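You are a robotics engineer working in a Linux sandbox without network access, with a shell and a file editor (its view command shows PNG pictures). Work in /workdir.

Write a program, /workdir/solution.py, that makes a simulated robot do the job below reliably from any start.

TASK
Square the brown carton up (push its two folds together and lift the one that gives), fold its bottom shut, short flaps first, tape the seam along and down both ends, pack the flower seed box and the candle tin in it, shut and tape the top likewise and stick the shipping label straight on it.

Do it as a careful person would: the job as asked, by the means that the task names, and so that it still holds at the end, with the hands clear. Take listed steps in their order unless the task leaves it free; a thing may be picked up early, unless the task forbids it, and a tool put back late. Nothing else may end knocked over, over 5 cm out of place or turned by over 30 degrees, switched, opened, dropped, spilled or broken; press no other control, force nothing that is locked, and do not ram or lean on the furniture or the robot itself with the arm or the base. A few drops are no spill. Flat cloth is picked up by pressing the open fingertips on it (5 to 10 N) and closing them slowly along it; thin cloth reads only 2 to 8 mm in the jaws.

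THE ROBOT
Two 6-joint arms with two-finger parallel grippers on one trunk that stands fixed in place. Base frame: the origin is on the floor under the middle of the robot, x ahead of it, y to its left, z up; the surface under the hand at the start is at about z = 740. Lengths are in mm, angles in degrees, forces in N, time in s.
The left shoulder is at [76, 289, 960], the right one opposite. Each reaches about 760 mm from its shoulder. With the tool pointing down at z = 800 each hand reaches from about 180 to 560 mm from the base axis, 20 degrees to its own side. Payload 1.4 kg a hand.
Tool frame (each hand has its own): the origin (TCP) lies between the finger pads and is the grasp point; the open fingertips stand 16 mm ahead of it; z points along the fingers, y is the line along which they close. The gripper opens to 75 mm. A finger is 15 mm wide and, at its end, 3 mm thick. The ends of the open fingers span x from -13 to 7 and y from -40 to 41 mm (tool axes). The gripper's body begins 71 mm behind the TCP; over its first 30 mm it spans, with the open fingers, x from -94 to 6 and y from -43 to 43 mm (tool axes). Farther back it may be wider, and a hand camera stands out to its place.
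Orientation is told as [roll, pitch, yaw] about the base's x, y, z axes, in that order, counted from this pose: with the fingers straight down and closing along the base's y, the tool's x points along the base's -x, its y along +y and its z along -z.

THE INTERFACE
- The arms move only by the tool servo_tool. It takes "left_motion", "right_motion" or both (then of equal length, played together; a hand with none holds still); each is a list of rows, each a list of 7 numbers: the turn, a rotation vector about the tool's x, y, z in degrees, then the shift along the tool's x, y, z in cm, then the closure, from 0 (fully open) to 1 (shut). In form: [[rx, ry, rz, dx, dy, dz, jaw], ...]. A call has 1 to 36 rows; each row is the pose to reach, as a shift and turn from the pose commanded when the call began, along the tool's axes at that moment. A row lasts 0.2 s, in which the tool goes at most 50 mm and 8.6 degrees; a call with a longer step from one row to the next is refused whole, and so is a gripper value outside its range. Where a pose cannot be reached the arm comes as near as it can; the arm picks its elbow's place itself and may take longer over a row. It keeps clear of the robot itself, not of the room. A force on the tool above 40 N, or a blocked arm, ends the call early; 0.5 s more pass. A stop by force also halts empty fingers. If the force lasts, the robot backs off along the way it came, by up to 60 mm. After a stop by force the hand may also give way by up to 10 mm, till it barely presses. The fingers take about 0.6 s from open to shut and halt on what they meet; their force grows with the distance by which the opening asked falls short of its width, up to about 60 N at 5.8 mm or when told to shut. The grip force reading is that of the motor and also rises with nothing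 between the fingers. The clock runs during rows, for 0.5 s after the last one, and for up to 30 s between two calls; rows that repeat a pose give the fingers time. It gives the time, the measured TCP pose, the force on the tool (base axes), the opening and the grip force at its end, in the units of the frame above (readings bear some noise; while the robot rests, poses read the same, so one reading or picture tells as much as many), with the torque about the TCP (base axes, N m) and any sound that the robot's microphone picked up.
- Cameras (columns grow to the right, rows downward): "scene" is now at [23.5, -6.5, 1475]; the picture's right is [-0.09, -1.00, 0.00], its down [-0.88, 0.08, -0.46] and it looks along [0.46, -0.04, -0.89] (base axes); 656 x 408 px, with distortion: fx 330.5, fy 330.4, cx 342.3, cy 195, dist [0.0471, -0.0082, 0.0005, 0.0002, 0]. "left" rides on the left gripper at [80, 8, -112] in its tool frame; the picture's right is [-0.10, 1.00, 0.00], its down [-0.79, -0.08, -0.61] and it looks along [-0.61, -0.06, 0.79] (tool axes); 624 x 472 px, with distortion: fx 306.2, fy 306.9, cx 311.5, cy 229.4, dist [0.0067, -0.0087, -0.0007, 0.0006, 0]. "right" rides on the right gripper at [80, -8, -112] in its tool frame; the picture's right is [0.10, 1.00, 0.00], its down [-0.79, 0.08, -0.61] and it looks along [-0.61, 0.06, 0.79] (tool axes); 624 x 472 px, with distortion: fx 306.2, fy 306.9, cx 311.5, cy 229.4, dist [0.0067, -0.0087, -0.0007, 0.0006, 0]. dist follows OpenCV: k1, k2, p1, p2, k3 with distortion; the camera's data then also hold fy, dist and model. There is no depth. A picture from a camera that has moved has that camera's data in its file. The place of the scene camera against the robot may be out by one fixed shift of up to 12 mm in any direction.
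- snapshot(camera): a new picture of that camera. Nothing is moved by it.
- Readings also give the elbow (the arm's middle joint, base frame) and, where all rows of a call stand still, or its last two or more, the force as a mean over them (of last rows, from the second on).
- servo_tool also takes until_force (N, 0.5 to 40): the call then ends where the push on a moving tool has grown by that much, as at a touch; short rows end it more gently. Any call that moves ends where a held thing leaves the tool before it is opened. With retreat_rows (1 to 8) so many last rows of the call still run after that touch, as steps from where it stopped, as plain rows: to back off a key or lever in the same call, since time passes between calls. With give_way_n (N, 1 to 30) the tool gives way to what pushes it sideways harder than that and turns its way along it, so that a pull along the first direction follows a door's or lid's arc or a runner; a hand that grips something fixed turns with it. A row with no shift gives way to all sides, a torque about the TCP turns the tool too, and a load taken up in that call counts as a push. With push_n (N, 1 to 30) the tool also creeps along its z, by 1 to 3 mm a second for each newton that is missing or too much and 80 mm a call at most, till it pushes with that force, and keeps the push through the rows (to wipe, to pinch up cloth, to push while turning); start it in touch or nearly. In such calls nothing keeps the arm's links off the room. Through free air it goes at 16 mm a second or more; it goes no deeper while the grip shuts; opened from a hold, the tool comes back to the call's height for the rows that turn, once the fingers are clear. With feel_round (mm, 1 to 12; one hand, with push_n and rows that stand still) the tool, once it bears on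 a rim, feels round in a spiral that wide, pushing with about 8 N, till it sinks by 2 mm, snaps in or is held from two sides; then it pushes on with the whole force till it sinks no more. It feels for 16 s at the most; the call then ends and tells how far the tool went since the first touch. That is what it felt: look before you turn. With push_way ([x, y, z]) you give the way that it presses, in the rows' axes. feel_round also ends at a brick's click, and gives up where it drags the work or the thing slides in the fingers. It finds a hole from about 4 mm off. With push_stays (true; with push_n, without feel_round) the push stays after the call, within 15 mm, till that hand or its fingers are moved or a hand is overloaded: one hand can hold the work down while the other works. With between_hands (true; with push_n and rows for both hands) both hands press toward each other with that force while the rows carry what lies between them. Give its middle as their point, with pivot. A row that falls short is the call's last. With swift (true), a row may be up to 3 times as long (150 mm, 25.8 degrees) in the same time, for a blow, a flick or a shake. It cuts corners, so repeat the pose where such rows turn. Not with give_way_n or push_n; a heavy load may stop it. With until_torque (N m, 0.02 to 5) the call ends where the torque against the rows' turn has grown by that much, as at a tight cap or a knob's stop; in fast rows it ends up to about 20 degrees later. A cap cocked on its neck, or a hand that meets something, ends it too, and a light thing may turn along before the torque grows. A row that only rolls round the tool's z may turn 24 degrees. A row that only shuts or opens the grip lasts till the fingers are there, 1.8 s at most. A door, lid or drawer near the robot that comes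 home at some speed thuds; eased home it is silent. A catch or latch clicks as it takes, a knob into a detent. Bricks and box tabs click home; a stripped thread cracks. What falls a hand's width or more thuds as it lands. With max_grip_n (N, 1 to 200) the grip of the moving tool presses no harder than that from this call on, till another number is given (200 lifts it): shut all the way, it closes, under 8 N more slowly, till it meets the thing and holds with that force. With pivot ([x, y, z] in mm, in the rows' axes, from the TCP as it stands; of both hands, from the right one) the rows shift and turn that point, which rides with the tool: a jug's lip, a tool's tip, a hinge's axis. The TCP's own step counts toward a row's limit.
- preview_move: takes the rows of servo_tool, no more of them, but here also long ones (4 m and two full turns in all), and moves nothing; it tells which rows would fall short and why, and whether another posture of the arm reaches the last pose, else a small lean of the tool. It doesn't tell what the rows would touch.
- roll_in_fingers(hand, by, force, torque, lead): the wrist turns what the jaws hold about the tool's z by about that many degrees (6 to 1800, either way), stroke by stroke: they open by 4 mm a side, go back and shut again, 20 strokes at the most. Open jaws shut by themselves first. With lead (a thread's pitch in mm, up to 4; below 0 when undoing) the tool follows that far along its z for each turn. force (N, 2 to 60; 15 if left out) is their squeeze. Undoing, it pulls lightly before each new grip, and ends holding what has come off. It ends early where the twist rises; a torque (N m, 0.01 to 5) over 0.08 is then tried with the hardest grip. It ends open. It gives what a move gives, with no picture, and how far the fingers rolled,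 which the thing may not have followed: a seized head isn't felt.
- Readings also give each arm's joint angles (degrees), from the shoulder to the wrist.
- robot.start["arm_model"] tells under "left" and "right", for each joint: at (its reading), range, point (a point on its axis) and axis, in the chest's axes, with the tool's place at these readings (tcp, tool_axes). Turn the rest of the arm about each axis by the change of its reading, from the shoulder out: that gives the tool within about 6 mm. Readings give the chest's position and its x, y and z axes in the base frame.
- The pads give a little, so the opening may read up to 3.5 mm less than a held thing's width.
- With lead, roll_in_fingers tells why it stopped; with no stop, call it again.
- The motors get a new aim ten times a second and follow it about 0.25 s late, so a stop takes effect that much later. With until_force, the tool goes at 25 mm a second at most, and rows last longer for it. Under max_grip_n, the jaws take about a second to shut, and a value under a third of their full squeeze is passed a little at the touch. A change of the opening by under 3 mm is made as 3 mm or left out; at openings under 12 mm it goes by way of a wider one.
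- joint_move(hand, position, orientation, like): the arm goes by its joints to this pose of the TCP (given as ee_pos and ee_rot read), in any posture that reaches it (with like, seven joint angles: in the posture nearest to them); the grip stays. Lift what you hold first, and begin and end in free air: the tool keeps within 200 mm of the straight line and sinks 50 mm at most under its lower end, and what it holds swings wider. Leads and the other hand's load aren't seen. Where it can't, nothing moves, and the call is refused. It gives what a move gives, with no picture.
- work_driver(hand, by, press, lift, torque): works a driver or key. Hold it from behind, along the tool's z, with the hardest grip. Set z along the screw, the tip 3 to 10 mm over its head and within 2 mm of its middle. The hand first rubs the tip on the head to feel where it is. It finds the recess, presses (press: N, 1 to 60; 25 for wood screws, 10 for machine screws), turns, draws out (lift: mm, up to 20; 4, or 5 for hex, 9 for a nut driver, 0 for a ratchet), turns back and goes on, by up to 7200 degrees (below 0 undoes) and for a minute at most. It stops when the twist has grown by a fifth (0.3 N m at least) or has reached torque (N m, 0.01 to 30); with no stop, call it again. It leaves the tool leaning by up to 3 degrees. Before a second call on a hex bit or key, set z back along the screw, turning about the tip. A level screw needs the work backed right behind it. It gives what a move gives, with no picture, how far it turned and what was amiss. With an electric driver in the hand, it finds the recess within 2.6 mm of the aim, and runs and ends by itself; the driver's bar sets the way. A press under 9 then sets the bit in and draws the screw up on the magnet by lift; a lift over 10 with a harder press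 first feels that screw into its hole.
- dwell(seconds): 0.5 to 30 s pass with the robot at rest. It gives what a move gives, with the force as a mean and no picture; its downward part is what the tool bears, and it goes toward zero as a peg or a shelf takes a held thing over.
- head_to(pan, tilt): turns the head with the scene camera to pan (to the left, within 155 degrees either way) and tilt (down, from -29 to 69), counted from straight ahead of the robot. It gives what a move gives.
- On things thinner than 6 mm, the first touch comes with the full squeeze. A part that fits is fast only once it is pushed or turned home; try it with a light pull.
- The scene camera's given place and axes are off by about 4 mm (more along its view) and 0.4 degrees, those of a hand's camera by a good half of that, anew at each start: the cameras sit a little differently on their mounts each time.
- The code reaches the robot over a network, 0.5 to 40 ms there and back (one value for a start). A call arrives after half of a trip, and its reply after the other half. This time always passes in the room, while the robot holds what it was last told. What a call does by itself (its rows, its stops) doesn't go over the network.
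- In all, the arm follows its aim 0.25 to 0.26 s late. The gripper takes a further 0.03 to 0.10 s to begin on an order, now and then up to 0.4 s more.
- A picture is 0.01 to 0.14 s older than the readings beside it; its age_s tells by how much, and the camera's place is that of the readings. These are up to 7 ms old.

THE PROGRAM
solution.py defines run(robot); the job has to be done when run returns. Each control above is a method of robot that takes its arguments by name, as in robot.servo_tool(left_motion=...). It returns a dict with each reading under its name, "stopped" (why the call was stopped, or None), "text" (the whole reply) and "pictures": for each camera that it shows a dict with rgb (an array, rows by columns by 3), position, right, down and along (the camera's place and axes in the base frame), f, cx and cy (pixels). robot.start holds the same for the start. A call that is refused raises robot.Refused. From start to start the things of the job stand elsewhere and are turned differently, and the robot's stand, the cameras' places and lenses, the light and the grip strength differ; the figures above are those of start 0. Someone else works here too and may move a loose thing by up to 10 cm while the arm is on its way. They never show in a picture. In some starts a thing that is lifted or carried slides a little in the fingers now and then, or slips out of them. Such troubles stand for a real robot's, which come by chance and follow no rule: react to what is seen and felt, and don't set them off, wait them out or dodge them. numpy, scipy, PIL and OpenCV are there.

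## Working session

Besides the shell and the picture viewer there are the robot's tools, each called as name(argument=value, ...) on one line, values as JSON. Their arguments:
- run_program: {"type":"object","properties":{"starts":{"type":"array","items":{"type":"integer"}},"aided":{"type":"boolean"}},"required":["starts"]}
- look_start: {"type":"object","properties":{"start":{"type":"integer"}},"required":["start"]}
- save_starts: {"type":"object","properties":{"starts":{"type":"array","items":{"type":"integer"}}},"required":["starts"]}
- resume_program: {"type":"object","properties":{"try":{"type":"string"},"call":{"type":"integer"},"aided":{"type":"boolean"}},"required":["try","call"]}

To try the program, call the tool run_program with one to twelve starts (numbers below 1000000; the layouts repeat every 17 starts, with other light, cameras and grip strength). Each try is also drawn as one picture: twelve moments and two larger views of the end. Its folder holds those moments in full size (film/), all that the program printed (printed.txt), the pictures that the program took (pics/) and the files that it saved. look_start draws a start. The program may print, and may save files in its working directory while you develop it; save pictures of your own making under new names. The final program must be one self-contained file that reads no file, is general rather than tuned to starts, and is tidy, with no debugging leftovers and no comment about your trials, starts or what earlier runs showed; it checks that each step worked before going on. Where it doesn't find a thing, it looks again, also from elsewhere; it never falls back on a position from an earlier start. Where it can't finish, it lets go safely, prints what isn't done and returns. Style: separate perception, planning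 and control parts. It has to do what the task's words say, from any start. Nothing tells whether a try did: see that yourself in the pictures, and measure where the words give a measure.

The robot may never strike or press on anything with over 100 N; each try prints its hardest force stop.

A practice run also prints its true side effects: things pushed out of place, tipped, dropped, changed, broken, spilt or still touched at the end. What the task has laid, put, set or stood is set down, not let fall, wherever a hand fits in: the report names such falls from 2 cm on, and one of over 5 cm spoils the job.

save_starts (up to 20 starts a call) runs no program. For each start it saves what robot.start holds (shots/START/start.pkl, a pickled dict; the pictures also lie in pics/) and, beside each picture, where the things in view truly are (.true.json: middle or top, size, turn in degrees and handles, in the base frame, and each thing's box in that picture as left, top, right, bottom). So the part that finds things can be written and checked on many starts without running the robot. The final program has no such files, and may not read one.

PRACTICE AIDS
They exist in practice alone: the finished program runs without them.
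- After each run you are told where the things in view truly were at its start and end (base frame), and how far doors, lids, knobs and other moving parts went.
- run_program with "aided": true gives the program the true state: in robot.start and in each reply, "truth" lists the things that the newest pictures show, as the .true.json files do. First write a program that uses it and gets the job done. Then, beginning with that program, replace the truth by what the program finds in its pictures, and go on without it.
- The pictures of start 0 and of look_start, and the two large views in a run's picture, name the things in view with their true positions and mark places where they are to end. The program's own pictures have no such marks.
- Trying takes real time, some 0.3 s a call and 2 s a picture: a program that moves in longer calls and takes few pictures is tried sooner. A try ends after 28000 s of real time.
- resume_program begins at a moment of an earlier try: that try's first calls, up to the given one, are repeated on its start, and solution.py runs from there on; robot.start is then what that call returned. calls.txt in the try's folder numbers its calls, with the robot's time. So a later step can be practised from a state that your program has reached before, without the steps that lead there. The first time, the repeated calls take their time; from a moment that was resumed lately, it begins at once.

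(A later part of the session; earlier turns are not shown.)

```bash
cd /workdir && cat src/b_perception.py
```

```text
# ====================================================================================== perception

LONG, SHORT, WALL, CARD = 223.0, 153.0, 101.0, 3.5
SHORT_HINGE, LONG_HINGE, SHORT_TIP, LONG_TIP = 47.0, 50.5, 124.0, 127.0
CLOSED_END = LONG_HINGE + CARD / 2
ROLLER = vec(141, -51, 28)
FEEDER_TOP = 75.0


def sample(image, px, outside=np.nan):
    """Bilinear values of a float image at pixel positions (..., 2)."""
    flat = np.asarray(px, np.float32).reshape(-1, 2)
    grid = np.vstack([flat, np.zeros((-len(flat) % 1024, 2), np.float32)]).reshape(-1, 1024, 2)
    out = cv2.remap(image, grid[..., 0], grid[..., 1], cv2.INTER_LINEAR,
                    borderMode=cv2.BORDER_CONSTANT, borderValue=outside)
    return out.ravel()[:len(flat)].reshape(np.shape(px)[:-1])


class View:
    """A picture with its camera: projects points, casts rays and tells what its pixels look like."""

    def __init__(self, picture, name, tool=None):
        self.name, self.tool = name, tool
        self.rgb = np.ascontiguousarray(picture['rgb'], np.uint8)
        self.K = np.array([[picture['f'], 0, picture['cx']], [0, picture.get('fy', picture['f']), picture['cy']], [0, 0, 1.0]])
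        self.dist = np.array(picture.get('dist', np.zeros(5)), float)
        U, _, Vt = np.linalg.svd(np.column_stack([picture['right'], picture['down'], picture['along']]))
        self.T = self.told = pose(picture['position'], U @ Vt)
        self.smooth = cv2.GaussianBlur(self.rgb.astype(np.float32), (0, 0), 0.7)
        r, g, _ = np.moveaxis(self.smooth, -1, 0)
        self.warm = (r - g) / (r + g + 10)
        self.hidden = np.zeros(self.warm.shape, np.uint8)

    @cached_property
    def tones(self):
        """Redness, blueness and brightness on a log scale, counted from those of the green table."""
        r, g, b = np.moveaxis(np.log(self.smooth + 4), -1, 0)
        tones = np.stack([r - g, b - g, g])
        table = (np.abs(tones[0] + 0.25) < 0.1) & (np.abs(tones[1] + 0.12) < 0.08) & (g > 3.8)
        usual = np.median(tones[:, table], axis=1) if table.sum() > 3000 else vec(-0.24, -0.12, 4.7)
        return (tones - usual[:, None, None]).astype(np.float32)

    @cached_property
    def maps(self):
        """For each kind of surface, from -1 where a pixel is not of it to 1 where it is; 0 where the robot hides it."""
        red, blue, light = self.tones
        brown = 0.35 * red - 0.94 * blue
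        tint = np.hypot(red, blue)
        neutral = 1.6 - np.hypot(red - 0.24, blue - 0.09) / 0.14
        paper = cv2.morphologyEx(light, cv2.MORPH_CLOSE, np.ones((5, 5) if self.name == 'scene' else (9, 9), np.uint8))
        shaded = np.where((light < -1.0) & (red > 0.2), 0.55, 0)
        shares = dict(card=np.maximum(np.minimum(red / 0.45, brown / 0.3), shaded), thing=tint / 0.23, table=1 - tint / 0.23,
                      green=np.minimum(-red / 0.12, -blue / 0.14), yellow=(-blue - 0.2) / 0.8,
                      pale=np.minimum(paper / 0.55, neutral + 0.5), dark=np.minimum(-light / 0.55, neutral + 0.3))
        return {name: np.float32(np.clip(2 * share - 1, -1, 1) * (self.hidden == 0)) for name, share in shares.items()}

    def hide(self, solids):
        for solid in solids:
            ahead = solid[(solid - self.T[:3, 3]) @ self.T[:3, 2] > 20]
            if len(ahead) > 2:
                cv2.fillConvexPoly(self.hidden, cv2.convexHull(self.project(ahead).round().astype(np.int32)), 1)

    def project(self, points, T=None):
        T = self.T if T is None else T
        c = (np.asarray(points, float) - T[:3, 3]) @ T[:3, :3]
        z = np.maximum(c[..., 2], 1.0)
        x, y = c[..., 0] / z, c[..., 1] / z
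        r2 = np.minimum(x * x + y * y, 4.0)
        k1, k2, p1, p2, k3 = self.dist
        g = 1 + r2 * (k1 + r2 * (k2 + r2 * k3))
        xd = x * g + 2 * p1 * x * y + p2 * (r2 + 2 * x * x)
        yd = y * g + p1 * (r2 + 2 * y * y) + 2 * p2 * x * y
        return np.stack([self.K[0, 0] * xd + self.K[0, 2], self.K[1, 1] * yd + self.K[1, 2]], -1)

    def on_level(self, px, height):
        """Where the rays of these pixels are at that height over the table."""
        flat = cv2.undistortPoints(np.asarray(px, float).reshape(-1, 1, 2), self.K, self.dist).reshape(-1, 2)
        rays = np.c_[flat, np.ones(len(flat))] @ self.T[:3, :3].T
        return self.T[:3, 3] + rays * ((TABLE + height - self.T[2, 3]) / np.minimum(rays[:, 2], -1e-3))[:, None]

    def read(self, kind, points):
        return sample(self.maps[kind], self.project(points), 0)

    def blobs(self, kind, height, least):
        """Middles of the patches of one kind that are at least that wide, taken to lie at that height."""
        mask = cv2.morphologyEx((self.maps[kind] > 0).astype(np.uint8), cv2.MORPH_CLOSE, np.ones((5, 5), np.uint8))
        _, _, stats, centres = cv2.connectedComponentsWithStats(mask)
        places = self.on_level(centres, height)
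        widths = np.sqrt(stats[:, cv2.CC_STAT_AREA]) * ((places - self.T[:3, 3]) @ self.T[:3, 2]) / self.K[0, 0]
        near = (np.abs(places[:, 0] - 500) < 350) & (np.abs(places[:, 1]) < 850)
        return places[1:][((widths > least) & near)[1:]]

    def normals(self, points, along, outward, T):
        """Pixel positions of edge points and the unit normals of their edges in the picture."""
        p = self.project(points, T)
        t = self.project(points + along, T) - p
        n = np.c_[t[:, 1], -t[:, 0]] / (np.linalg.norm(t, axis=1)[:, None] + 1e-9)
        return p, n * np.sign(((self.project(points + outward, T) - p) * n).sum(1))[:, None]

    def card_edges(self, p, n, reach):
        """Where brown card meets the green table along each normal; and which were found."""
        s = np.arange(-reach - 2.5, reach + 2.6, 0.5)
        warm = np.nan_to_num(sample(self.warm, p[:, None] + n[:, None] * s[:, None]))
        fall = (warm[:, 4:-6] - warm[:, 6:-4]) * ((warm[:, :-10] > 0.04) & (warm[:, 10:] < -0.05))
        weight = np.maximum(fall, 0) * (np.abs(np.arange(fall.shape[1]) - fall.argmax(1)[:, None]) <= 3)
        off = (weight * s[5:-5]).sum(1) / np.maximum(weight.sum(1), 1e-9)
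        return p + n * off[:, None], fall.max(1) > 0.02


# Shapes: each gives, for the kinds of surface that it shows, convex solids in a frame on the table.

def carton_solids(corner=90.0, upper=(0, 0, 0, 0), lower=(0, 0, 0, 0)):
    """Walls and flaps about the carton's middle, x along its long side; flaps from the +x wall on, to the left."""
    s, c = sincos(corner)
    along, across = LONG / 2 * X, SHORT / 2 * vec(c, s, 0)
    posts = [along - across, along + across, across - along, -along - across]
    solids = []
    for i in range(4):
        a, b = posts[i], posts[(i + 1) % 4]
        way = unit(b - a)
        out = vec(way[1], -way[0], 0)
        hinge, tip = (LONG_HINGE, LONG_TIP) if i % 2 else (SHORT_HINGE, SHORT_TIP)
        solids.append(np.array([p + z * Z + t * out for p in (a, b) for z in (-hinge, hinge) for t in (-CARD / 2, CARD / 2)]))
        for sign, angle in ((1, upper[i]), (-1, lower[i])):
            sine, cosine = sincos(angle)
            reach, face = sign * cosine * Z - sine * out, sign * sine * Z + cosine * out
            solids.append(np.array([p + sign * hinge * Z + r * reach + t * face for p in (a + 3 * way, b - 3 * way)
                                    for r in (0, tip - hinge) for t in (-CARD / 2, CARD / 2)]))
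    return solids


def flat_shape():
    return dict(card=[corners((-110, -126, 0), (260, 126, 10))])


def lying_shape(corner=90.0):
    """The open tube on a long wall; the frame lies under that wall's middle, x along the tube."""
    s, c = sincos(corner)
    middle = pose((0, -SHORT / 2 * c, (SHORT * s + CARD) / 2), np.column_stack([-Y, Z, -X]))
    return dict(card=[apply(middle, solid) for solid in carton_solids(corner)])


def standing_shape(taped):
    """The carton with its tube upright, on open flaps or on its taped bottom; x along the seam."""
    def shape(corner=90.0, short=0.0, left=0.0, right=0.0):
        solids = carton_solids(corner, (short, left, short, right), (90,) * 4 if taped else (0,) * 4)
        return dict(card=[solid + (CLOSED_END if taped else LONG_TIP) * Z for solid in solids])
    return shape


def tumbled_shape():
    """The carton on an end wall, its open top toward -x; the frame lies under that wall's middle."""
    middle = pose((0, 0, (LONG + CARD) / 2), np.column_stack([Z, Y, -X]))
    return dict(card=[apply(middle, solid) for solid in carton_solids(90, (0,) * 4, (90,) * 4)])


def box_shape():
    return dict(thing=[corners((-42.5, -21, 0), (42.5, 21, 40))], green=[corners((-42.5, -21, 39), (42.5, 21, 40))])


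def tin_shape():
    return dict(thing=[cylinder(0, 0, 27.5, 0, 42)], yellow=[cylinder(0, 0, 25, 41, 42)])


def gun_shape():
    """The tape gun on its side, x from the handle to the roller."""
    handle, roll = corners((-153, -27, 16), (-25, -6, 42)), cylinder(39, 8, 54.5, 5, 53)
    return dict(thing=[handle, roll, cylinder(*ROLLER[:2], 12, 2, 54)], card=[roll],
                green=[handle, cylinder(39, 8, 33, 53, 54)])


def label_shape(height):
    return lambda: dict(pale=[corners((-57, -38, height), (57, 38, height))])


def feeder_shape():
    """The label on its feeder, in the label's frame; it overhangs toward -x."""
    return dict(pale=label_shape(FEEDER_TOP)()['pale'], thing=[corners((-33, -60, 0), (85, 60, FEEDER_TOP))],
                dark=[corners((-30, side * 41, FEEDER_TOP), (85, side * 60, FEEDER_TOP)) for side in (-1, 1)])


class Match:
    """Scores a shape against a part of a picture."""

    def __init__(self, view, shape, frame, margin):
        self.view = view
        layers = shape()
        points = apply(frame, np.vstack([solid for solids in layers.values() for solid in solids]))
        px = view.project(np.vstack([points + margin * d for d in (X, -X, Y, -Y)]))
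        size = vec(*view.warm.shape[::-1])
        self.low = np.clip(px.min(0), 0, size - 8)
        span = np.clip(px.max(0), self.low + 7, size - 1) - self.low
        self.zoom = min(4.0, 420 / span.max())
        warp = np.c_[self.zoom * np.eye(2), -self.zoom * self.low]
        size = tuple(int(n) for n in span * self.zoom)
        self.maps = {kind: cv2.warpAffine(view.maps[kind], warp, size) for kind in layers}

    def masks(self, layers, frame):
        for kind, solids in layers.items():
            mask = np.zeros(self.maps[kind].shape, np.uint8)
            px = (self.view.project(apply(frame, np.vstack(solids))) - self.low) * self.zoom * 16
            for outline in np.split(px.clip(-1e6, 1e6).astype(np.int32), np.cumsum([len(s) for s in solids[:-1]])):
                cv2.fillConvexPoly(mask, cv2.convexHull(outline), 1, shift=4)
            yield self.maps[kind], mask

    def score(self, layers, frame):
        return sum(cv2.mean(image, mask)[0] * cv2.countNonZero(mask) for image, mask in self.masks(layers, frame))

    def quality(self, layers, frame):
        """Near 1 where the shape's first layer is filled and the picture shows no more of that kind round it."""
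        inside, rims = [], []
        for image, mask in self.masks(layers, frame):
            rim = cv2.dilate(mask, np.ones((15, 15), np.uint8)) - cv2.dilate(mask, np.ones((5, 5), np.uint8))
            seen = (image != 0).astype(np.uint8)
            enough = cv2.countNonZero(mask & seen) > 0.3 * max(cv2.countNonZero(mask), 50)
            inside.append(cv2.mean(image, mask & seen)[0] if enough else -1)
            rims.append(cv2.mean(image, rim & seen)[0])
        return 0.5 * inside[0] + 0.2 * np.mean(inside) - 0.3 * rims[0]


class Seen:
    """A shape as it was found: its frame, its other parameters and how well it fits."""

    def __init__(self, frame, extra, quality):
        self.frame, self.extra, self.quality = frame, extra, quality


def refine(view, shape, frame, extra=(), spread=(), margin=40.0):
    """Fits a shape's place on the table, and its other parameters, from a guess nearby."""
    start, scale = np.r_[0.0, 0.0, 0.0, extra], np.r_[8.0, 8.0, 5.0, spread]
    match = Match(view, lambda: shape(*extra), frame, margin)
    fixed = shape(*extra)
    weight = 0.001 * max(match.score(fixed, frame), 1.0)

    def state(y):
        x = start + y * scale
        return shape(*x[3:]) if len(extra) else fixed, frame @ pose((x[0], x[1], 0), rz(x[2]))

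    y = np.zeros(len(start))
    for width in (1.5, -0.5):
        y = minimize(lambda y: weight * (y[3:] @ y[3:]) - match.score(*state(y)), y, method='Nelder-Mead',
                     options=dict(initial_simplex=y + np.vstack([0 * y, width * np.eye(len(y))]),
                                  xatol=0.03, fatol=np.inf, maxfev=60 * len(y))).x
    return Seen(state(y)[1], (start + y * scale)[3:], match.quality(*state(y)))


def search(view, shape, frames, extra=(), spread=()):
    """The best fit of a shape, starting from the most promising of these frames."""
    layers = shape(*extra)
    probes = {kind: np.vstack([s.mean(0) + 0.7 * (s[::len(s) // 8 or 1] - s.mean(0)) for s in solids])
              for kind, solids in layers.items()}
    frames = np.array(frames).reshape(-1, 4, 4)
    if not len(frames):
        return Seen(None, extra, -1.0)
    scores = sum(view.read(kind, np.einsum('fij,nj->fni', frames[:, :3, :3], p) + frames[:, None, :3, 3]).mean(1)
                 for kind, p in probes.items())
    tries = []
    for i in np.argsort(-scores)[:400]:
        if len(tries) < 3 and all(apart(frames[i], frame, 60) > 35 for frame in tries):
            tries.append(frames[i])
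    best = max((refine(view, lambda: layers, frame) for frame in tries), key=lambda seen: seen.quality)
    return refine(view, shape, best.frame, extra, spread)


def around(places, reach, step, yaws):
    """Frames on the table in a grid round each place."""
    k = np.arange(-reach, reach + 1, step)
    turns = [on_table(0, 0, yaw) for yaw in yaws]
    return [shift(p[0] + x, p[1] + y, 0) @ turn for p in places for x in k for y in k for turn in turns]


def find_box(view):
    return search(view, box_shape, around(view.blobs('green', 40, 30), 8, 8, range(0, 180, 15)))


def find_tin(view):
    return search(view, tin_shape, around(view.blobs('yellow', 36, 22), 8, 8, [0]))


def find_gun(view):
    cores = around(view.blobs('green', 54, 35), 6, 6, range(-90, 91, 6))
    return search(view, gun_shape, [frame @ shift(-39, -8, 0) for frame in cores])


def find_feeder(view):
    return search(view, feeder_shape, around(view.blobs('dark', 60, 40), 60, 10, range(-60, 61, 12)))


def find_poster(view):
    """The frame under the middle of the leaning poster's foot, or None."""
    xs, ys = np.arange(450, 1000, 4.0), np.arange(-700, 300, 4.0)
    pale = view.read('pale', np.stack(np.broadcast_arrays(xs[:, None], ys[None], TABLE), -1)) > -0.2
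    pale = ndimage.binary_opening(ndimage.binary_closing(pale, np.ones((4, 4))), np.ones((3, 36)))
    foot = np.where(pale.any(0), xs[pale.argmax(0)], 2000.0)
    lines = [(x, yaw) for x in xs[xs < foot.min() + 70] for yaw in range(-20, 21)]
    hits = [np.abs(foot - x + math.tan(math.radians(yaw)) * (ys + 150)) < 5 for x, yaw in lines]
    on = max(hits, key=np.sum, default=np.zeros(len(ys), bool))
    if on.sum() < 35:
        return None
    slope, x = np.polyfit(ys[on], foot[on], 1)
    y = (ys[on].min() + ys[on].max()) / 2
    return on_table(x + slope * y, y, -math.degrees(math.atan(slope)))


def tape_share(view, points, beside):
    """The share of these points that are browner than the card beside them."""
    red, blue, _ = view.tones
    brown = 0.35 * red - 0.94 * blue
    on, off = sample(brown, view.project(points)), sample(brown, view.project(beside))
    return np.mean(on > np.nanmedian(off) + 0.06)


class TableMap:
    """How far each place on the table is from its edge and from anything that stands on it."""
    CELL, LOW = 5.0, vec(100, -900)

    def __init__(self, view, ignored):
        xs, ys = np.arange(self.LOW[0], 950, self.CELL), np.arange(self.LOW[1], 700, self.CELL)
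        grid = np.stack(np.broadcast_arrays(xs[:, None], ys[None], TABLE), -1)
        bare = cv2.blur(view.read('table', grid), (3, 3)) > 0
        cover = np.zeros(view.warm.shape, np.uint8)
        for solid in ignored:
            cv2.fillConvexPoly(cover, cv2.convexHull(view.project(solid).round().astype(np.int32)), 1)
        cover = cv2.dilate(cover, np.ones((9, 9), np.uint8)).astype(np.float32)
        top = cv2.convexHull(cv2.findNonZero(ndimage.binary_opening(bare, iterations=3).astype(np.uint8)))
        within = cv2.fillConvexPoly(np.zeros(bare.shape, np.uint8), top, 1) > 0
        free = (bare | (sample(cover, view.project(grid), 0) > 0.5)) & within
        self.free = ndimage.distance_transform_edt(free) * self.CELL
        self.inside = ndimage.distance_transform_edt(within) * self.CELL

    def look_up(self, field, points):
        index = (np.asarray(points, float)[..., :2] - self.LOW) / self.CELL
        return ndimage.map_coordinates(field, np.moveaxis(index, -1, 0), order=1)

    def room(self, points):
        return self.look_up(self.free, points)

    def from_edge(self, points):
        return self.look_up(self.inside, points)


# The flat carton is the target by which the arms and the cameras are calibrated.

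def flat_outline():
    """Edge points of the flat carton in its own frame: upper layer, lower layer, direction, outward."""
    left, right = -108.5, 258.5
    sides = [((left + 3, -SHORT_TIP, 7.5), (36, -SHORT_TIP, 11)), ((46, -LONG_TIP, 12.5), (right - 3, -LONG_TIP, 12.5)),
             ((right, 4 - LONG_TIP, 12.5), (right, -56, 12.5)), ((right + 4, -45, 12), (right + 4, 45, 12)),
             ((right, 56, 12.5), (right, LONG_TIP - 4, 12.5)), ((right - 3, LONG_TIP, 12.5), (46, LONG_TIP, 12.5)),
             ((36, SHORT_TIP, 11), (left + 3, SHORT_TIP, 7.5)), ((left, LONG_TIP - 4, 7), (left, 56, 7)),
             ((left - 3.5, 45, 7), (left - 3.5, -45, 7)), ((left, -56, 7), (left, 4 - LONG_TIP, 7))]
    upper, along = [], []
    for a, b in sides:
        n = round(math.dist(a, b) / 10)
        upper += list(np.linspace(a, b, n))
        along += [unit(np.subtract(b, a))] * n
    upper, along = np.array(upper), np.array(along)
    lower = upper.copy()
    lower[:, 2] = 5 * np.clip((upper[:, 0] - 110) / 150, 0, 1)
    ends = np.abs(along[:, 0]) > 0.9
    lower[ends, 1] = np.sign(upper[ends, 1]) * np.where(upper[ends, 0] < 110, LONG_TIP, SHORT_TIP)
    return upper, lower, along, np.cross(along, Z)


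FLAT = flat_outline()


def flat_edges(view, camera, carton, reach):
    upper, _, along, outward = FLAT
    R = carton[:3, :3]
    p, n = view.normals(apply(carton, upper), along @ R.T, outward @ R.T, camera)
    found, ok = view.card_edges(p, n, reach)
    return found[ok], n[ok], ok


def flat_misfit(view, camera, carton, edges):
    found, n, ok = edges
    return np.maximum(*[((view.project(apply(carton, layer[ok]), camera) - found) * n).sum(1) for layer in FLAT[:2]])


def find_flat_carton(view):
    """The flat carton: its frame lies under the lower long wall's middle, x toward the fold that lifts."""
    middles = around([(450, -180)], 300, 15, range(-150, -29, 6))
    seen = search(view, flat_shape, [frame @ shift(-75, 0, 0) for frame in middles])
    x = place_of(seen.frame)
    for reach in (6, 3) if seen.quality > 0.5 else ():
        edges = flat_edges(view, view.T, on_table(*x), reach)
        if len(edges[0]) > 30:
            x = least_squares(lambda y: flat_misfit(view, view.T, on_table(*y), edges), x, loss='cauchy').x
    return Seen(on_table(*x), (), seen.quality)


FINGERTIPS = np.array([(2.5, -38.6, 14), (2.5, 38.6, 14)])


def find_fingertips(views):
    """Pixel positions of the open fingertips, which stay put in a hand's pictures; None if they are not clear."""
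    grey = np.max([view.smooth.mean(-1) for view in views], 0)
    k = np.arange(-16, 16.1, 0.25)
    tips = []
    for expected in views[0].project(apply(views[0].tool, FINGERTIPS), views[0].told):
        grid = np.stack(np.meshgrid(k, k), -1) + expected
        patch = sample(grey, grid)
        _, labels = cv2.connectedComponents((patch < np.percentile(patch, (3, 60)).mean()).astype(np.uint8))
        if not labels[-1].any():
            return None
        finger = grid[labels == np.bincount(labels[-1][labels[-1] > 0]).argmax()]
        tips.append(finger[:400].mean(0))
    return np.array(tips)


class Calibration:
    """Joint offsets, tool lengths and the cameras' mounts, from pictures of the flat carton."""
    ARM = [2.5] * 6 + [2.0, 2.0, 4.0, 0.25, 0.25, 0.25] + [2.0]
    SPREAD = np.array(ARM + ARM + [8, 8, 10, 0.4, 0.4, 0.4])
    USUAL_LENGTH = -3.5

    def __init__(self, models):
        self.models = models
        self.x = np.zeros(len(self.SPREAD))
        self.batches, self.tips = [], {}

    def part(self, hand, x=None):
        """One arm's joint offsets, its camera's shift and turn, and its tool's extra length."""
        part = (self.x if x is None else x)[13 * HANDS.index(hand):]
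        return part[:6], part[6:12], part[12] + self.USUAL_LENGTH

    def camera(self, view, x=None):
        x = self.x if x is None else x
        if view.name == 'scene':
            return nudge(view.told, x[26:32])
        offset, mount, length = self.part(view.name, x)
        model = self.models[view.name]
        return nudge(model.fk(model.ik(view.tool) + offset) @ shift(0, 0, length) @ inv(view.tool) @ view.told, mount)

    def add(self, views, carton):
        """Takes in pictures of the carton at one place; gives that place and the median misfit in pixels."""
        self.batches, self.tips = [list(batch) for batch in self.batches], dict(self.tips)
        for hand in HANDS:
            own = [view for view in views if view.name == hand]
            tips = find_fingertips(own) if len(own) > 2 else None
            if tips is not None:
                self.tips[hand] = own[0], tips
        self.batches.append([views, place_of(carton), [self.own_edges(view, carton) for view in views]])
        scale = np.r_[self.SPREAD, [30, 30, 5] * len(self.batches)]
        y = np.r_[self.x / self.SPREAD, np.zeros(3 * len(self.batches))]
        for blur in (5.0, 1.5, 1.0):
            y = least_squares(lambda y: np.r_[self.residual(y * scale, blur), y], y, max_nfev=10).x
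            self.x, moves = (y * scale)[:32], (y * scale)[32:].reshape(-1, 3)
            carton = on_table(*(self.batches[-1][1] + moves[-1]))
            self.batches[-1][2] = [flat_edges(view, self.camera(view), carton, 3 + 1.5 * blur) for view in views]
        misfits = self.misfits(y * scale)[-len(views):]
        for batch, move in zip(self.batches, moves):
            batch[1] = batch[1] + move
        return carton, np.median([np.median(np.abs(r)) if len(r) > 15 else 9.0 for r in misfits])

    def misfits(self, x):
        return [flat_misfit(view, self.camera(view, x), on_table(*(place + move)), found)
                for (views, place, edges), move in zip(self.batches, x[32:].reshape(-1, 3))
                for view, found in zip(views, edges)]

    def residual(self, x, blur):
        r = np.concatenate(self.misfits(x))
        tips = [(view.project(apply(view.tool, FINGERTIPS), nudge(view.told, self.part(hand, x)[1])) - px).ravel() / 0.8
                for hand, (view, px) in self.tips.items()]
        return np.concatenate([np.sign(r) * blur * np.sqrt(np.log1p((r / blur) ** 2)) / 3] + tips)

    def own_edges(self, view, carton):
        """The carton's outline in one picture, found with that camera's place left free."""
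        camera, six = self.camera(view), np.zeros(6)
        for reach in (8, 4) if view.name == 'scene' else (50, 30, 15, 8, 5):
            edges = flat_edges(view, nudge(camera, six), carton, reach)
            six = least_squares(lambda y: np.r_[flat_misfit(view, nudge(camera, y), carton, edges), y / [20, 20, 20, 4, 4, 4]],
                                six, loss='cauchy', f_scale=reach / 8, max_nfev=10).x
        return edges
```

```bash
cd /workdir && cat src/c_planning.py
```

```text
# ======================================================================================== planning

FINGER = ((16, -4, 3), (0, -20, 7), (-18, -40, 13), (-35, -60, 19), (-55, -80, 26), (-72, -90, 28))
NOTHING = np.zeros((0, 4))
SHUT_TOP = {False: LONG_TIP + CLOSED_END, True: 2 * CLOSED_END + 1}


def hand_balls(gap):
    """Balls (x, y, z, radius) in the tool frame that cover the hand."""
    balls = []
    for (z, back, thick), side in product(FINGER, (-1, 1)):
        balls += [(x, side * (gap + thick) / 2, z - 1, 1) for x in np.linspace(back, 6, 2 - back // 35)[1:-1]]
        balls += [(x, side * (gap / 2 + t), z - 1, 1) for x in (back, 6) for t in (0, thick)]
    balls += [(x, y, z, 2) for x in (-92, -44, 4) for y in (-41, 0, 41) for z in (-74, -92)]
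    balls += [(-44, 0, z, 33) for z in (-110, -140)]
    balls += [(x, 0, -115, 10) for x in (5, 25, 45, 65)] + [(88, y, -116, 17) for y in (-6, 6)]
    return np.array(balls, float)


def arm_balls(model, q, balls):
    """Centres and radii of the balls that cover a tool and, last, its arm, for joint angles (..., 6)."""
    T, joints = model.chain(q)
    tool = np.einsum('...ij,nj->...ni', T[..., :3, :3], balls[:, :3]) + T[..., None, :3, 3]
    weights, radii = [], []
    for link, shares, radius in ((0, (0.4, 0.7, 1), 55), (1, (0.25, 0.5, 0.75, 1), 45), (2, (0.5, 1), 42)):
        weights += [np.eye(4)[link] * (1 - s) + np.eye(4)[link + 1] * s for s in shares]
        radii += [radius] * len(shares)
    return np.concatenate([tool, np.array(weights) @ joints], -2), np.r_[balls[:, 3], radii]


def arm_solids(model, q, gap, carried, own):
    """Convex solids that cover what a camera sees of an arm; own tells that it is this hand's camera."""
    T, joints = model.chain(q)
    solids = [np.array([(x, side * (gap / 2 + t), z + 2) for z, back, thick in FINGER for x in (back - 2, 9) for t in (-2, thick + 2)])
              for side in (-1, 1)]
    solids.append(corners((-97, -max(46, gap / 2 + 31), -95), (9, max(46, gap / 2 + 31), -68)))
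    if own:
        return [apply(T, solid) for solid in solids]
    solids += [corners((-80, -36, -170), (-8, 36, -92)), corners((0, -24, -134), (106, 24, -98))]
    solids += [corners(ball[:3] - ball[3], ball[:3] + ball[3]) for ball in carried]
    cube = corners((-42,) * 3, (42,) * 3)
    return [apply(T, solid) for solid in solids] + [np.vstack([a + cube, b + cube]) for a, b in zip(joints, joints[1:])]


class Block:
    """A box-shaped obstacle between two corners given in its frame."""

    def __init__(self, frame, low, high, tool_only=False):
        self.back = inv(frame @ shift(*(vec(*low) + vec(*high)) / 2))
        self.half = np.abs(vec(*high) - vec(*low)) / 2
        self.tool_only = tool_only

    def distance(self, points):
        d = np.abs(apply(self.back, points)) - self.half
        return np.linalg.norm(np.maximum(d, 0), axis=-1) + np.minimum(d.max(-1), 0)


class OtherArm:
    """An arm as an obstacle for the other one."""
    tool_only = False

    def __init__(self, model, q, gap, carried):
        balls = [(x, side * (gap / 2 + y), z, r) for side in (-1, 1)
                 for x, y, z, r in ((-3, 2, 4, 14), (-15, 5, -25, 25), (-55, 8, -62, 36), (-15, 8, -65, 32))]
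        balls += [(-44, 0, -105, 45), (-44, 0, -140, 36), (20, 0, -115, 14), (50, 0, -115, 14), (88, 0, -116, 25), *carried]
        self.centres, self.radii = arm_balls(model, q, np.array(balls, float))

    def distance(self, points):
        square = (points ** 2).sum(-1)[..., None] - 2 * points @ self.centres.T + (self.centres ** 2).sum(-1)
        return (np.sqrt(np.maximum(square, 0)) - self.radii).min(-1)


BODY = [Block(BASE, (-150, -1000, 0), (160, 1000, 945), True), Block(BASE, (-100, -80, 900), (60, 80, 1550))]
TABLE_TOP = Block(BASE, (150, -1000, 600), (1000, 1000, TABLE))
LOW_THINGS = Block(BASE, (150, -1000, 600), (1000, 1000, TABLE + 85))


def poster_blocks(frame):
    """The leaning poster and the parcels that stand beside it."""
    return [Block(frame @ pose((0, 0, 0), ry(28)), (0, -220, 0), (300, 220, 320)),
            Block(frame, (-10, 300, 0), (300, 900, 130)), Block(frame, (-10, -900, 0), (300, -300, 200))]


def feeder_blocks(frame):
    return [Block(frame, (-33, -60, 0), (85, 60, FEEDER_TOP)), Block(frame, (-57, -38, FEEDER_TOP - 3), (0, 38, FEEDER_TOP + 1))]


def carton_block(frame, height):
    return Block(frame, (-115, -80, 0), (115, 80, height))


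def clearances(model, q, balls, obstacles):
    """Distance of an arm from each obstacle (last axis), for joint angles (..., 6)."""
    centres, radii = arm_balls(model, q, balls)
    counts = [len(balls) if o.tool_only else None for o in obstacles]
    return np.stack([(o.distance(centres[..., :n, :]) - radii[:n]).min(-1) for o, n in zip(obstacles, counts)], -1)


def comfort(arm, poses, balls, obstacles):
    """How well an arm takes poses (..., 4, 4): the least of its joints' margin in degrees and its clearance in mm."""
    q = arm.model.ik(poses)
    return np.minimum(arm.model.margin(q - arm.offset), clearances(arm.model, q, balls, obstacles).min(-1))


def best_of(arm, options, costs, gap, obstacles, enough=10.0):
    """Index and comfort of the best among lists of poses; a cost weighs like a degree or mm of comfort."""
    ease = comfort(arm, np.array(options), hand_balls(gap), obstacles).min(-1)
    best = int(np.argmax(np.minimum(ease, enough) + 2 * np.minimum(ease, 2) - np.asarray(costs, float)))
    return best, ease[best]


def find_route(arm, q0, q1, balls, obstacles, margin):
    """Joint angles of a free way from q0 to q1 and by how much it misses the margin; a cross-entropy search."""
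    model = arm.model
    ends = np.minimum(clearances(model, np.array([q0, q1]), balls, obstacles) - 1, margin)
    places = model.fk(np.array([q0, q1]))[:, :3, 3]
    knots = vec(0, 0.12, 0.37, 0.63, 0.88, 1)
    spread = np.array([np.interp(np.linspace(0, 1, 33), knots, w) for w in np.eye(6)]).T
    straight = q0 + knots[:, None] * (q1 - q0)
    low, high = model.lo + arm.offset + 4, model.hi + arm.offset - 4

    def judge(ways):
        q = spread @ ways
        away = np.linalg.norm(model.fk(q)[..., None, :3, 3] - places, axis=-1)
        need = np.minimum((ends + 0.25 * away[..., None]).min(-2), margin)
        short = np.maximum(need - clearances(model, q, balls, obstacles), 0).max(-1)
        return short.max(-1), np.sqrt((np.diff(ways, axis=-2) ** 2).sum((-1, -2))) + 4 * short.sum(-1) + 10 * short.max(-1)

    best, (miss, _) = straight, judge(straight)
    random = np.random.default_rng(0)
    for width in (12, 25, 40):
        mean, sigma = straight[1:-1], np.full((4, 6), float(width))
        for turn in range(12):
            if miss < 2 and (turn == 0 or turn > 4):
                break
            noise = 0.7 * random.normal(size=(30, 4, 6)) + 0.7 * random.normal(size=(30, 1, 6))
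            ways = np.repeat(straight[None], 30, 0)
            ways[:, 1:-1] = np.clip(mean + sigma * noise, low, high)
            ways[0] = best
            misses, costs = judge(ways)
            order = np.argsort(costs)[:6]
            best, miss = ways[order[0]], misses[order[0]]
            mean, sigma = ways[order, 1:-1].mean(0), 0.5 * sigma + 0.5 * ways[order, 1:-1].std(0)
    return best, miss


def rows_along(model, way, step, turn):
    """Tool poses, one a row, along a way given by joint angles."""
    fine = np.concatenate([np.linspace(a, b, 20, endpoint=False) for a, b in zip(way, way[1:])] + [way[-1:]])
    T = model.fk(fine)
    turned = np.degrees(np.linalg.norm(np.diff(T[:, :3, :3], axis=0), axis=(1, 2)) / math.sqrt(2))
    effort = np.maximum(np.linalg.norm(np.diff(T[:, :3, 3], axis=0), axis=1) / step, turned / turn)
    effort = np.r_[0, np.cumsum(np.maximum(effort, np.abs(np.diff(fine, axis=0)).max(1) / (1.3 * turn)) + 1e-6)]
    shares = np.linspace(0, 1, math.ceil(1.15 * effort[-1]) + 2)[1:]
    marks = effort[-1] * (shares - 0.08 * np.sin(2 * math.pi * shares))
    return list(model.fk(np.column_stack([np.interp(marks, effort, column) for column in fine.T])))


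# Poses of the hands for each piece of work, in the frame of the thing that is worked on.

PARK = dict(left=pose((230, 400, 990), from_rpy((0, -5, 20))), right=pose((200, -520, 990), from_rpy((0, -5, -50))))
CAMERA, SIGHT = vec(80, 0, -112), unit((-0.3, 0, 0.95))


def dipped(heading, pitch, roll=0.0):
    """Tool axes that point along a heading and down by pitch, the camera on the lower side."""
    return rz(heading) @ ry(pitch) @ aim(X, -Z) @ rz(roll)


def fingertip(frame, point, R):
    """The pose that puts the tip of the shut fingers at a point of a frame."""
    return frame @ pose(np.asarray(point, float) - R @ vec(1.5, 0, 15), R)


def pad(frame, point, R, y):
    """The pose that puts the end of the finger pad that stands at y in the tool at a point of a frame."""
    return frame @ pose(np.asarray(point, float) - R @ vec(1.5, y, 15.5), R)


def heading_from(arm, point):
    return math.degrees(math.atan2(point[1] - arm.model.foot[1], point[0] - arm.model.foot[0]))


def viewing_poses(arm, target, obstacles, count, distances=(250, 400)):
    """Poses, as different as can be, from which a hand's camera looks at a point without the arm being stretched."""
    random = np.random.default_rng(count)
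    heading = heading_from(arm, target)
    poses = []
    for turn, pitch, roll, distance in random.uniform((-60, 45, -80, distances[0]), (60, 88, 80, distances[1]), (600, 4)):
        R = dipped(heading + turn, pitch, roll)
        poses.append(pose(target - distance * R @ SIGHT - R @ CAMERA, R))
    poses = np.array(poses)
    q = arm.model.ik(poses)
    ease = np.minimum(arm.model.margin(q), clearances(arm.model, q, hand_balls(OPENING), obstacles).min(-1) / 4)
    ease = np.minimum(ease, q[:, 2] - 50)
    good = np.argsort(-ease)[:max(3 * count, int((ease > 9).sum()))]
    marks = q[good] * (1.5, 1, 1, 0.5, 1, 0.5)
    chosen = [0]
    while len(chosen) < count:
        chosen.append(int(np.linalg.norm(marks[:, None] - marks[chosen], axis=-1).min(1).argmax()))
    return list(poses[good[sorted(chosen, key=lambda i: marks[i, 0])]])


def drag_pose(arm, flat, spot, height, pitch):
    point = apply(flat, (*spot, height))
    return fingertip(BASE, point, dipped(heading_from(arm, point), pitch))


def stop_pose(flat, u, z, style):
    """The left fingertip as a stop at the fold that stays down."""
    tilt, heading, v = style
    s, c = sincos(tilt)
    return fingertip(flat, (u, v, z), rz(heading) @ aim((s, 0, -c), -Y))


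def lift_pose(flat, u, z, tilt=45.0):
    """The right fingertips at the fold that lifts."""
    s, c = sincos(tilt)
    return fingertip(flat, (u, 0, z), aim(rz(-15) @ (-s, 0, -c), rz(-5) @ -Y))


def arc_pose(flat, angle, radius, out=5.0):
    """The right fingertips on the rising wall; past the upright they stand steeper."""
    s, c = sincos(angle)
    return lift_pose(flat, 110 + radius * c + out * s, CARD + radius * s - out * c, min(45, 72 - 0.3 * angle))


class Tipping:
    """Tips a carton whose open end faces the robot onto its far end, by the upper flap."""

    def __init__(self, frame, goal, far, height):
        self.frame, self.far, self.height = frame, far, height
        self.end = goal @ shift(-far - height / 2, 0, 0)

    def before(self, depth, lift):
        return self.frame @ pose((-51 - depth, 0, self.height + lift), ry(24) @ aim(X, -Y))

    def at(self, share):
        frame = blend(self.frame, self.end, share)
        hinge = apply(frame @ pose((self.far, 0, 0), ry(90 * share)), (-51 - self.far, 0, self.height))
        R = frame[:3, :3] @ ry(24 + 61 * share)
        return pose(hinge - 51 * R @ X + 2 * share * Z, R @ aim(X, -Y))


class Folding:
    """Two facing flaps, each pushed by a finger's pad; the frame's y runs across their hinges."""

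    def __init__(self, carton, short, upright):
        self.short = short
        self.frame = facing(carton @ spin(90 if short else 0), 0)
        self.half = 110.0 if short else 75.0
        self.hinge = (CLOSED_END if upright else LONG_TIP) + (SHORT_HINGE if short else LONG_HINGE)
        self.end = 158.0 if short else 88.0

    def gap(self, angle):
        return np.interp(angle, (68, 85), (32 if self.short else 26, 10))

    def at(self, hand, angle):
        s, c = sincos(angle)
        side, radius = SIDE[hand], np.interp(angle, (35, 75), (54 if self.short else 60, 48))
        across = self.half - radius * s + 4 * c - np.interp(angle, (90, 150), (0, 3))
        R = rx(-side * np.interp(angle, (0, 80, 110, 150), (12, 28, 25, 3))) @ dipped(0, 70 if self.short else 58)
        return pad(self.frame, (-8, side * across, self.hinge + radius * c + 4 * s), R, side * self.gap(angle) / 2)

    def ready(self, hand):
        return shift(0, 0, 35) @ self.at(hand, -15)

    def key_poses(self, hand):
        return [self.ready(hand)] + [self.at(hand, a) for a in np.linspace(-12, self.end, 6)]


def flap_grips(upright):
    """Grips from above on the standing long flaps, in the carton's frame."""
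    height = (CLOSED_END if upright else LONG_TIP) + LONG_HINGE + 56
    return [pose((0, side * SHORT / 2, height), dipped(heading, pitch))
            for side, heading, pitch in product((-1, 1), (0, 180), (60, 70, 80, 90))]


def tumble_pose(carton, hand, x, z, tilt, out=0.0):
    """A pad on a long wall, about which the carton swings from its open flaps onto its end."""
    side = SIDE[hand]
    R = ry(np.interp(tilt, (35, 80), (42, 82))) @ rz(-side * 42) @ aim(X, -Z)
    return pad(carton, (x, side * (78.3 + out), z), R, side * OPENING / 2)


TUMBLE = ((-88, 140, 38), (-88, 180, 48), (-88, 220, 62), (-80, 245, 75), (-20, 235, 80), (25, 210, 80), (25, 197, 80))

GUN_GRIP = pose((-52, -16.5, 22), dipped(0, 55))
GUN_BALLS = np.array([(x, -16.5, 29, 18) for x in (-140, -115, -90)] + [(105, -30, 29, 32), (141, -51, 15, 16), (141, -51, 43, 16)]
                     + [(39 + 30 * sincos(a)[0], 8 + 30 * sincos(a)[1], 29, 34) for a in range(0, 360, 60)], float)


def carried_balls(grip, balls):
    """Balls given in a thing's frame, in the frame of the tool that holds it with this grip."""
    return np.c_[apply(inv(grip), balls[:, :3]), balls[:, 3]]


def gun_pose(carton, grip, x, z, slope, y=0.0):
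    """The gun upright in the plane of the seam, its roller at (x, y, z) and its handle sloping up toward the robot."""
    R = ry(slope) @ rx(90)
    return carton @ pose(vec(x, y, z) - R @ ROLLER, R) @ grip


def straddle_pose(carton, x, z, heading=-35.0, pitch=45.0, y=0.0):
    """The open left hand with a fingertip on each long flap."""
    return fingertip(carton, (x, y, z), dipped(heading, pitch))


FAR_SLOPE, NEAR_SLOPE = 76.0, {False: 45.0, True: 52.0}


def taping_key_poses(carton, upright):
    top, near = SHUT_TOP[upright], NEAR_SLOPE[upright]
    right = [(142, top - 50, FAR_SLOPE), (127, top + 16, 74), (56, top + 9, 72), (-56, top + 9, near + 5),
             (-133, top + 16, near), (-123, top - 60, near), (-135, top - 58, near + 12)]
    return dict(right=[gun_pose(carton, GUN_GRIP, *p) for p in right],
                left=[straddle_pose(carton, -20, top + 70), straddle_pose(carton, -20, top), straddle_pose(carton, 40, top, -60, 40)])


def reach_in(frame, u, v, z, lean, roll):
    """A hand from above that closes along the frame's y; it leans toward -x, and then toward -y."""
    return frame @ pose((u, v, z), rx(roll) @ ry(-lean) @ aim(-Z, -X))


class Item:
    """A thing to be packed: how it is found and held, and its way into the carton."""

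    def __init__(self, name, shape, find, size, headings, force, way):
        self.name, self.shape, self.find, self.size = name, shape, find, size
        self.headings, self.force, self.way = headings, force, way
        self.lean = way[-1][3]
        self.frame, self.packed = None, False

    def block(self):
        return Block(self.frame, (-self.size[0] / 2, -self.size[1] / 2, 0), (self.size[0] / 2, self.size[1] / 2, self.size[2]))

    def grips(self, leans, rolls):
        """Grips in the thing's frame, with their lean and roll."""
        return [(reach_in(spin(heading), 0, 0, 32, lean, roll), lean, roll) for heading, lean, roll in product(self.headings, leans, rolls)]

    def balls(self):
        reach = (self.size[0] - self.size[1]) / 2
        return np.array([(x, 0, 21, self.size[1] / 2 + 6) for x in (-reach, 0, reach)])


def make_items():
    box = [(25, 20, 240, 24, 18), (25, 20, 170, 20, 16), (24, 20, 110, 12, 16), (22, 24, 75, 10, 17), (22, 38, 43, 10, 20)]
    tin = [(35, 0, 240, 30, 12), (35, 0, 170, 28, 6), (38, 0, 110, 24, 2), (38, -6, 85, 22, 0), (36, -16, 41, 20, -2)]
    return [Item('flower seed box', box_shape, find_box, (85, 42, 40), (0, 180), 10, box),
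            Item('candle tin', tin_shape, find_tin, (55, 55, 42), range(0, 360, 15), 15, tin)]


def label_pose(frame, x, z, pitch, camera_side):
    """A hand that closes up and down, at a point of a frame under the label's near edge."""
    return frame @ pose((x, 0, z), ry(pitch) @ aim(X, camera_side * Y))


def choose_place(arms, table, obstacles, preferred, yaws, footprint, key_poses):
    """The place on the table where the carton has room and both arms reach what is to be done there."""
    steps = np.array(list(product(range(-60, 61, 10), range(-80, 81, 10), yaws)), float)
    frames = np.array([on_table(*(preferred + step)) for step in steps])
    points = np.einsum('fij,nj->fni', frames[:, :3, :3], footprint) + frames[:, None, :3, 3]
    edge = table.from_edge(points)
    inland = np.where(table.room(points) < edge - 6, table.room(points), 99)
    worth = 2 * np.minimum(inland - 22, 0).min(1) + 40 * (np.mean(edge > 0, 1) - 1) - np.linalg.norm(steps * (0.05, 0.04, 0.1), axis=1)
    for hand, poses, balls in key_poses:
        ease = comfort(arms[hand], frames[:, None] @ np.array(poses), balls, obstacles).min(1)
        worth += np.minimum(ease, 8) + 3 * np.minimum(ease, 3)
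    return frames[worth.argmax()]


def patch(low, high):
    """Points on the table that fill a rectangle."""
    xs, ys = (np.linspace(a, b, int((b - a) / 25) + 2) for a, b in zip(low, high))
    return np.array([(x, y, 0) for x in xs for y in ys])


class Places:
    """Where the carton is to be for each piece of work."""

    def __init__(self, arms, table, obstacles, items):
        def choose(preferred, yaws, footprint, *key_poses):
            return choose_place(arms, table, obstacles, vec(*preferred), yaws, footprint, key_poses)

        def folding(yaw, short, upright):
            fold = Folding(spin(yaw), short, upright)
            return [(hand, [spin(-yaw) @ T for T in fold.key_poses(hand)], hand_balls(30)) for hand in HANDS]

        def taping(upright):
            poses = taping_key_poses(BASE, upright)
            return [('left', poses['left'], hand_balls(OPENING)),
                    ('right', poses['right'], np.vstack([hand_balls(21), carried_balls(GUN_GRIP, GUN_BALLS)]))]

        carton = patch((-115, -80), (115, 80))
        self.flat = choose((405, -130, -90), (-8, 0, 8), np.vstack([patch((-112, -127), (262, 127)), patch((-150, -20), (295, 20))]),
                           ('right', [lift_pose(BASE, 275, 12), arc_pose(BASE, 90, 143), arc_pose(BASE, 137, 143)], hand_balls(7)),
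                           ('left', [stop_pose(BASE, -150, 3, (40, 15, -10))], hand_balls(0)))
        self.bottom_across = choose((400, -125, -90), (0,), carton, *folding(-90, True, False))
        self.bottom_along = choose((410, -130, 0), (0,), carton, *folding(0, False, False), *taping(False),
                                   *[(hand, [tumble_pose(BASE, hand, *p) for p in TUMBLE], hand_balls(OPENING)) for hand in HANDS])
        self.top_across = choose((385, -70, -90), (-8, 0, 8), carton, *folding(-90, True, True),
                                 ('left', [reach_in(BASE, *p) for item in items for p in item.way], hand_balls(50)))
        self.top_along = choose((420, -130, 0), (0, 6, 12), carton, *folding(0, False, True), *taping(True))
        self.busy_to = max(self.flat[1, 3] + 250, self.top_across[1, 3] + 185)
```

```bash
cd /workdir && cat src/d_control.py
```

```text
# ========================================================================================= control

class OutOfReach(Trouble):
    """A move was not made because an arm would have fallen short."""


class Arm:
    """State of one arm: what was commanded, what is read, and the calibration between them."""
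    FRICTION = vec(0.2, 0.6, 0.6, 0.35, 0.35, 0.4)
    STIFFNESS = np.radians(vec(80, 80, 80, 10, 10, 10))

    def __init__(self, name, start):
        self.name = name
        self.model = self.told = ArmModel(start['arm_model'][name], np.array(start['chest position']))
        self.offset, self.trim = np.zeros(6), np.zeros(6)
        self.carry()
        self.update(start)
        self.forget()
        self.gap = self.width

    def update(self, reply):
        self.reading = pose(reply[f'{self.name}_ee_pos'], from_rpy(reply[f'{self.name}_ee_rot']))
        self.width = float(reply[f'{self.name}_grip_width'])

    def calibrate(self, offset, length):
        self.offset, self.model = offset.copy(), self.told.longer(length)
        self.goal = self.pose

    def carry(self, balls=NOTHING, load=(0, 0, 0, 0), point=(0, 0, 14)):
        """Tells the shape and the weight (place, N) of what the tool holds, and the point with which it pushes."""
        self.carried, self.load, self.point = balls, vec(*load), vec(*point)

    def forget(self):
        self.command, self.goal, self.lead, self.push = self.reading, self.pose, np.zeros(6), np.zeros(3)

    def learn(self):
        """Takes what the joints lack of their goals into the trim."""
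        error = self.model.ik(self.goal) - self.q
        self.trim = np.clip(self.trim + 0.8 * error, -2.5, 2.5)
        self.lead = np.clip(self.lead + 1.5 * error, -self.FRICTION, self.FRICTION)

    def needed_push(self, most):
        """The push that would bring the tool's point to its goal against a steady resistance."""
        J = self.model.jacobian(self.q, self.point)
        compliance = J.T @ (J / self.STIFFNESS[:, None]) / (1000 * math.radians(1))
        force = self.push + 0.8 * np.linalg.solve(compliance, self.lag)
        return force * min(1.0, most / np.linalg.norm(force))

    @property
    def lag(self):
        return apply(self.goal, self.point) - apply(self.pose, self.point)

    @property
    def q(self):
        return self.told.ik(self.reading) + self.offset

    @property
    def pose(self):
        return self.model.fk(self.q)

    def as_obstacle(self):
        return OtherArm(self.model, self.q, self.width, self.carried)

    def commands(self, path, push):
        """What to command so that the tool truly follows the path, against its friction and a growing push."""
        before, out = self.model.ik(self.goal), []
        for q, force in zip(self.model.ik(np.array(path)), np.linspace(self.push, push, len(path) + 1)[1:]):
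            self.lead = np.clip(self.lead + 3 * (q - before), -self.FRICTION, self.FRICTION)
            before = q
            torques = self.model.torques(q, force, self.point) + self.model.torques(q, self.load[3] * Z, self.load[:3])
            out.append(q - self.offset + self.lead + self.trim + torques / self.STIFFNESS)
        self.goal, self.push = path[-1], np.array(push, float)
        return list(self.told.fk(np.clip(out, self.told.lo + 1, self.told.hi - 1)))


class Rig:
    """Moves both arms along paths of true poses, and takes pictures."""

    def __init__(self, robot):
        self.robot = robot
        self.arm = {hand: Arm(hand, robot.start) for hand in HANDS}
        self.left, self.right = self.arm['left'], self.arm['right']
        self.calibration = Calibration({hand: arm.told for hand, arm in self.arm.items()})
        self.sounds = []

    def take(self, reply):
        self.sounds += str(reply.get('heard') or '').replace(',', ' ').split()
        for arm in self.arm.values():
            arm.update(reply)
        return reply

    def dwell(self, seconds):
        self.take(self.robot.dwell(seconds=seconds))

    def come_to_rest(self):
        for _ in range(5):
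            before = [arm.reading for arm in self.arm.values()]
            self.dwell(0.5)
            if all(apart(T, arm.reading) < 0.8 for T, arm in zip(before, self.arm.values())):
                break

    def look(self, camera='scene'):
        picture = self.robot.snapshot(camera=camera)['pictures'][camera]
        view = View(picture, camera, self.arm[camera].reading if camera in HANDS else None)
        view.T = self.calibration.camera(view)
        for hand, arm in self.arm.items():
            view.hide(arm_solids(arm.model, arm.q, arm.width, arm.carried, hand == camera))
        return view

    def send(self, commands, gaps, strict=False, **options):
        """Plays commanded poses. A strict move is left out if it would fall short."""
        before, rows = {hand: self.arm[hand].command for hand in commands}, []
        for i in range(len(next(iter(commands.values())))):
            parts = max(len(line(before[hand], path[i], 49, 8.4)) for hand, path in commands.items())
            rows += [{hand: (blend(before[hand], path[i], (k + 1) / parts), gaps[hand][i]) for hand, path in commands.items()}
                     for k in range(parts)]
            before = {hand: path[i] for hand, path in commands.items()}
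        for chunk in (rows[i:i + 36] for i in range(0, len(rows), 36)):
            motions = {f'{hand}_motion': [self.row(hand, *row[hand]) for row in chunk] for hand in commands}
            short = 'fall short' in self.robot.preview_move(**motions)['text']
            if short and strict:
                for hand in commands:
                    self.arm[hand].goal = self.arm[hand].pose
                raise OutOfReach('an arm has no free way')
            for hand in commands:
                self.arm[hand].command, self.arm[hand].gap = chunk[-1][hand]
            stopped = self.take(self.robot.servo_tool(**motions, **options))['stopped']
            if stopped or short:
                for hand in commands:
                    self.resync(hand, stopped)
            if stopped:
                raise Trouble(str(stopped).split(';')[0])

    def row(self, hand, command, gap):
        step = inv(self.arm[hand].command) @ command
        return [float(x) for x in (*logr(step[:3, :3]), *step[:3, 3] / 10, np.clip(1 - gap / OPENING, 0, 1))]

    def resync(self, hand, stopped):
        """Makes the commanded pose known again after a move that did not end as told."""
        arm = self.arm[hand]
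        goal, push = arm.goal, arm.push
        arm.forget()
        try:
            self.take(self.robot.joint_move(hand=hand, position=arm.command[:3, 3].tolist(),
                                            orientation=to_rpy(arm.command[:3, :3]).tolist()))
        except self.robot.Refused:
            pass
        if not stopped:
            arm.goal, arm.push = goal, push

    def play(self, paths, gaps=None, push=None, **options):
        """Follows one true pose a row with each hand."""
        n = max(len(path) for path in paths.values())
        commands, opening = {}, {}
        for hand, path in paths.items():
            arm = self.arm[hand]
            commands[hand] = arm.commands(list(path) + [path[-1]] * (n - len(path)), (push or {}).get(hand, arm.push))
            opening[hand] = np.broadcast_to((gaps or {}).get(hand, arm.gap), n)
        self.send(commands, opening, **options)

    def move(self, goals, step=40.0, turn=7.0, rows=0, gaps=None, push=None):
        """Straight lines to a pose, or through a list of poses, for each hand."""
        paths = {}
        for hand, stops in goals.items():
            before, paths[hand] = self.arm[hand].goal, []
            for T in stops if isinstance(stops, list) else [stops]:
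                paths[hand] += line(before, T, step, turn, rows)
                before = T
        self.play(paths, gaps, push)

    def press(self, rows=3, **forces):
        """Changes the hands' pushes where they stand."""
        self.play({hand: [self.arm[hand].goal] * rows for hand in forces}, push=forces)

    def travel(self, hand, goal, obstacles, gap=None, gentle=False):
        """Goes to a pose through free air."""
        arm = self.arm[hand]
        gap = arm.gap if gap is None else gap
        balls = np.vstack([hand_balls(max(gap, arm.width)), arm.carried])
        obstacles = [*obstacles, *BODY, self.arm[OTHER[hand]].as_obstacle()]
        for margin in (25, 45, 70):
            way, miss = find_route(arm, arm.model.ik(arm.goal), arm.model.ik(goal), balls, obstacles, margin)
            if miss > margin:
                break
            try:
                rows = rows_along(arm.model, way, *((25, 5) if gentle else (40, 7)))
                return self.play({hand: rows}, {hand: gap}, {hand: 0 * Z}, strict=True)
            except OutOfReach:
                pass
        raise OutOfReach(f'the {hand} arm has no free way')

    def settle(self, *hands, tries=3):
        """Trims the commands till the hands are at their goals; for free air only."""
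        for _ in range(tries):
            off = [hand for hand in hands if np.linalg.norm(self.arm[hand].lag) > 1.5]
            if not off:
                break
            for hand in off:
                self.arm[hand].learn()
            self.play({hand: [self.arm[hand].goal] for hand in off})

    def insist(self, *hands, most, within=4.0, tries=3):
        """Pushes harder till the hands are at their goals; gives how far they stay behind."""
        for left in range(tries, -1, -1):
            behind = max(np.linalg.norm(self.arm[hand].lag) for hand in hands)
            if behind < within or not left:
                return behind
            self.press(2, **{hand: self.arm[hand].needed_push(most) for hand in hands})

    def jaws(self, hand, gap, rows=4, **options):
        self.send({hand: [self.arm[hand].command] * rows}, {hand: [gap] * rows}, **options)

    def grip(self, hand, force):
        self.jaws(hand, 0, 7, max_grip_n=force)
        return self.arm[hand].width
```

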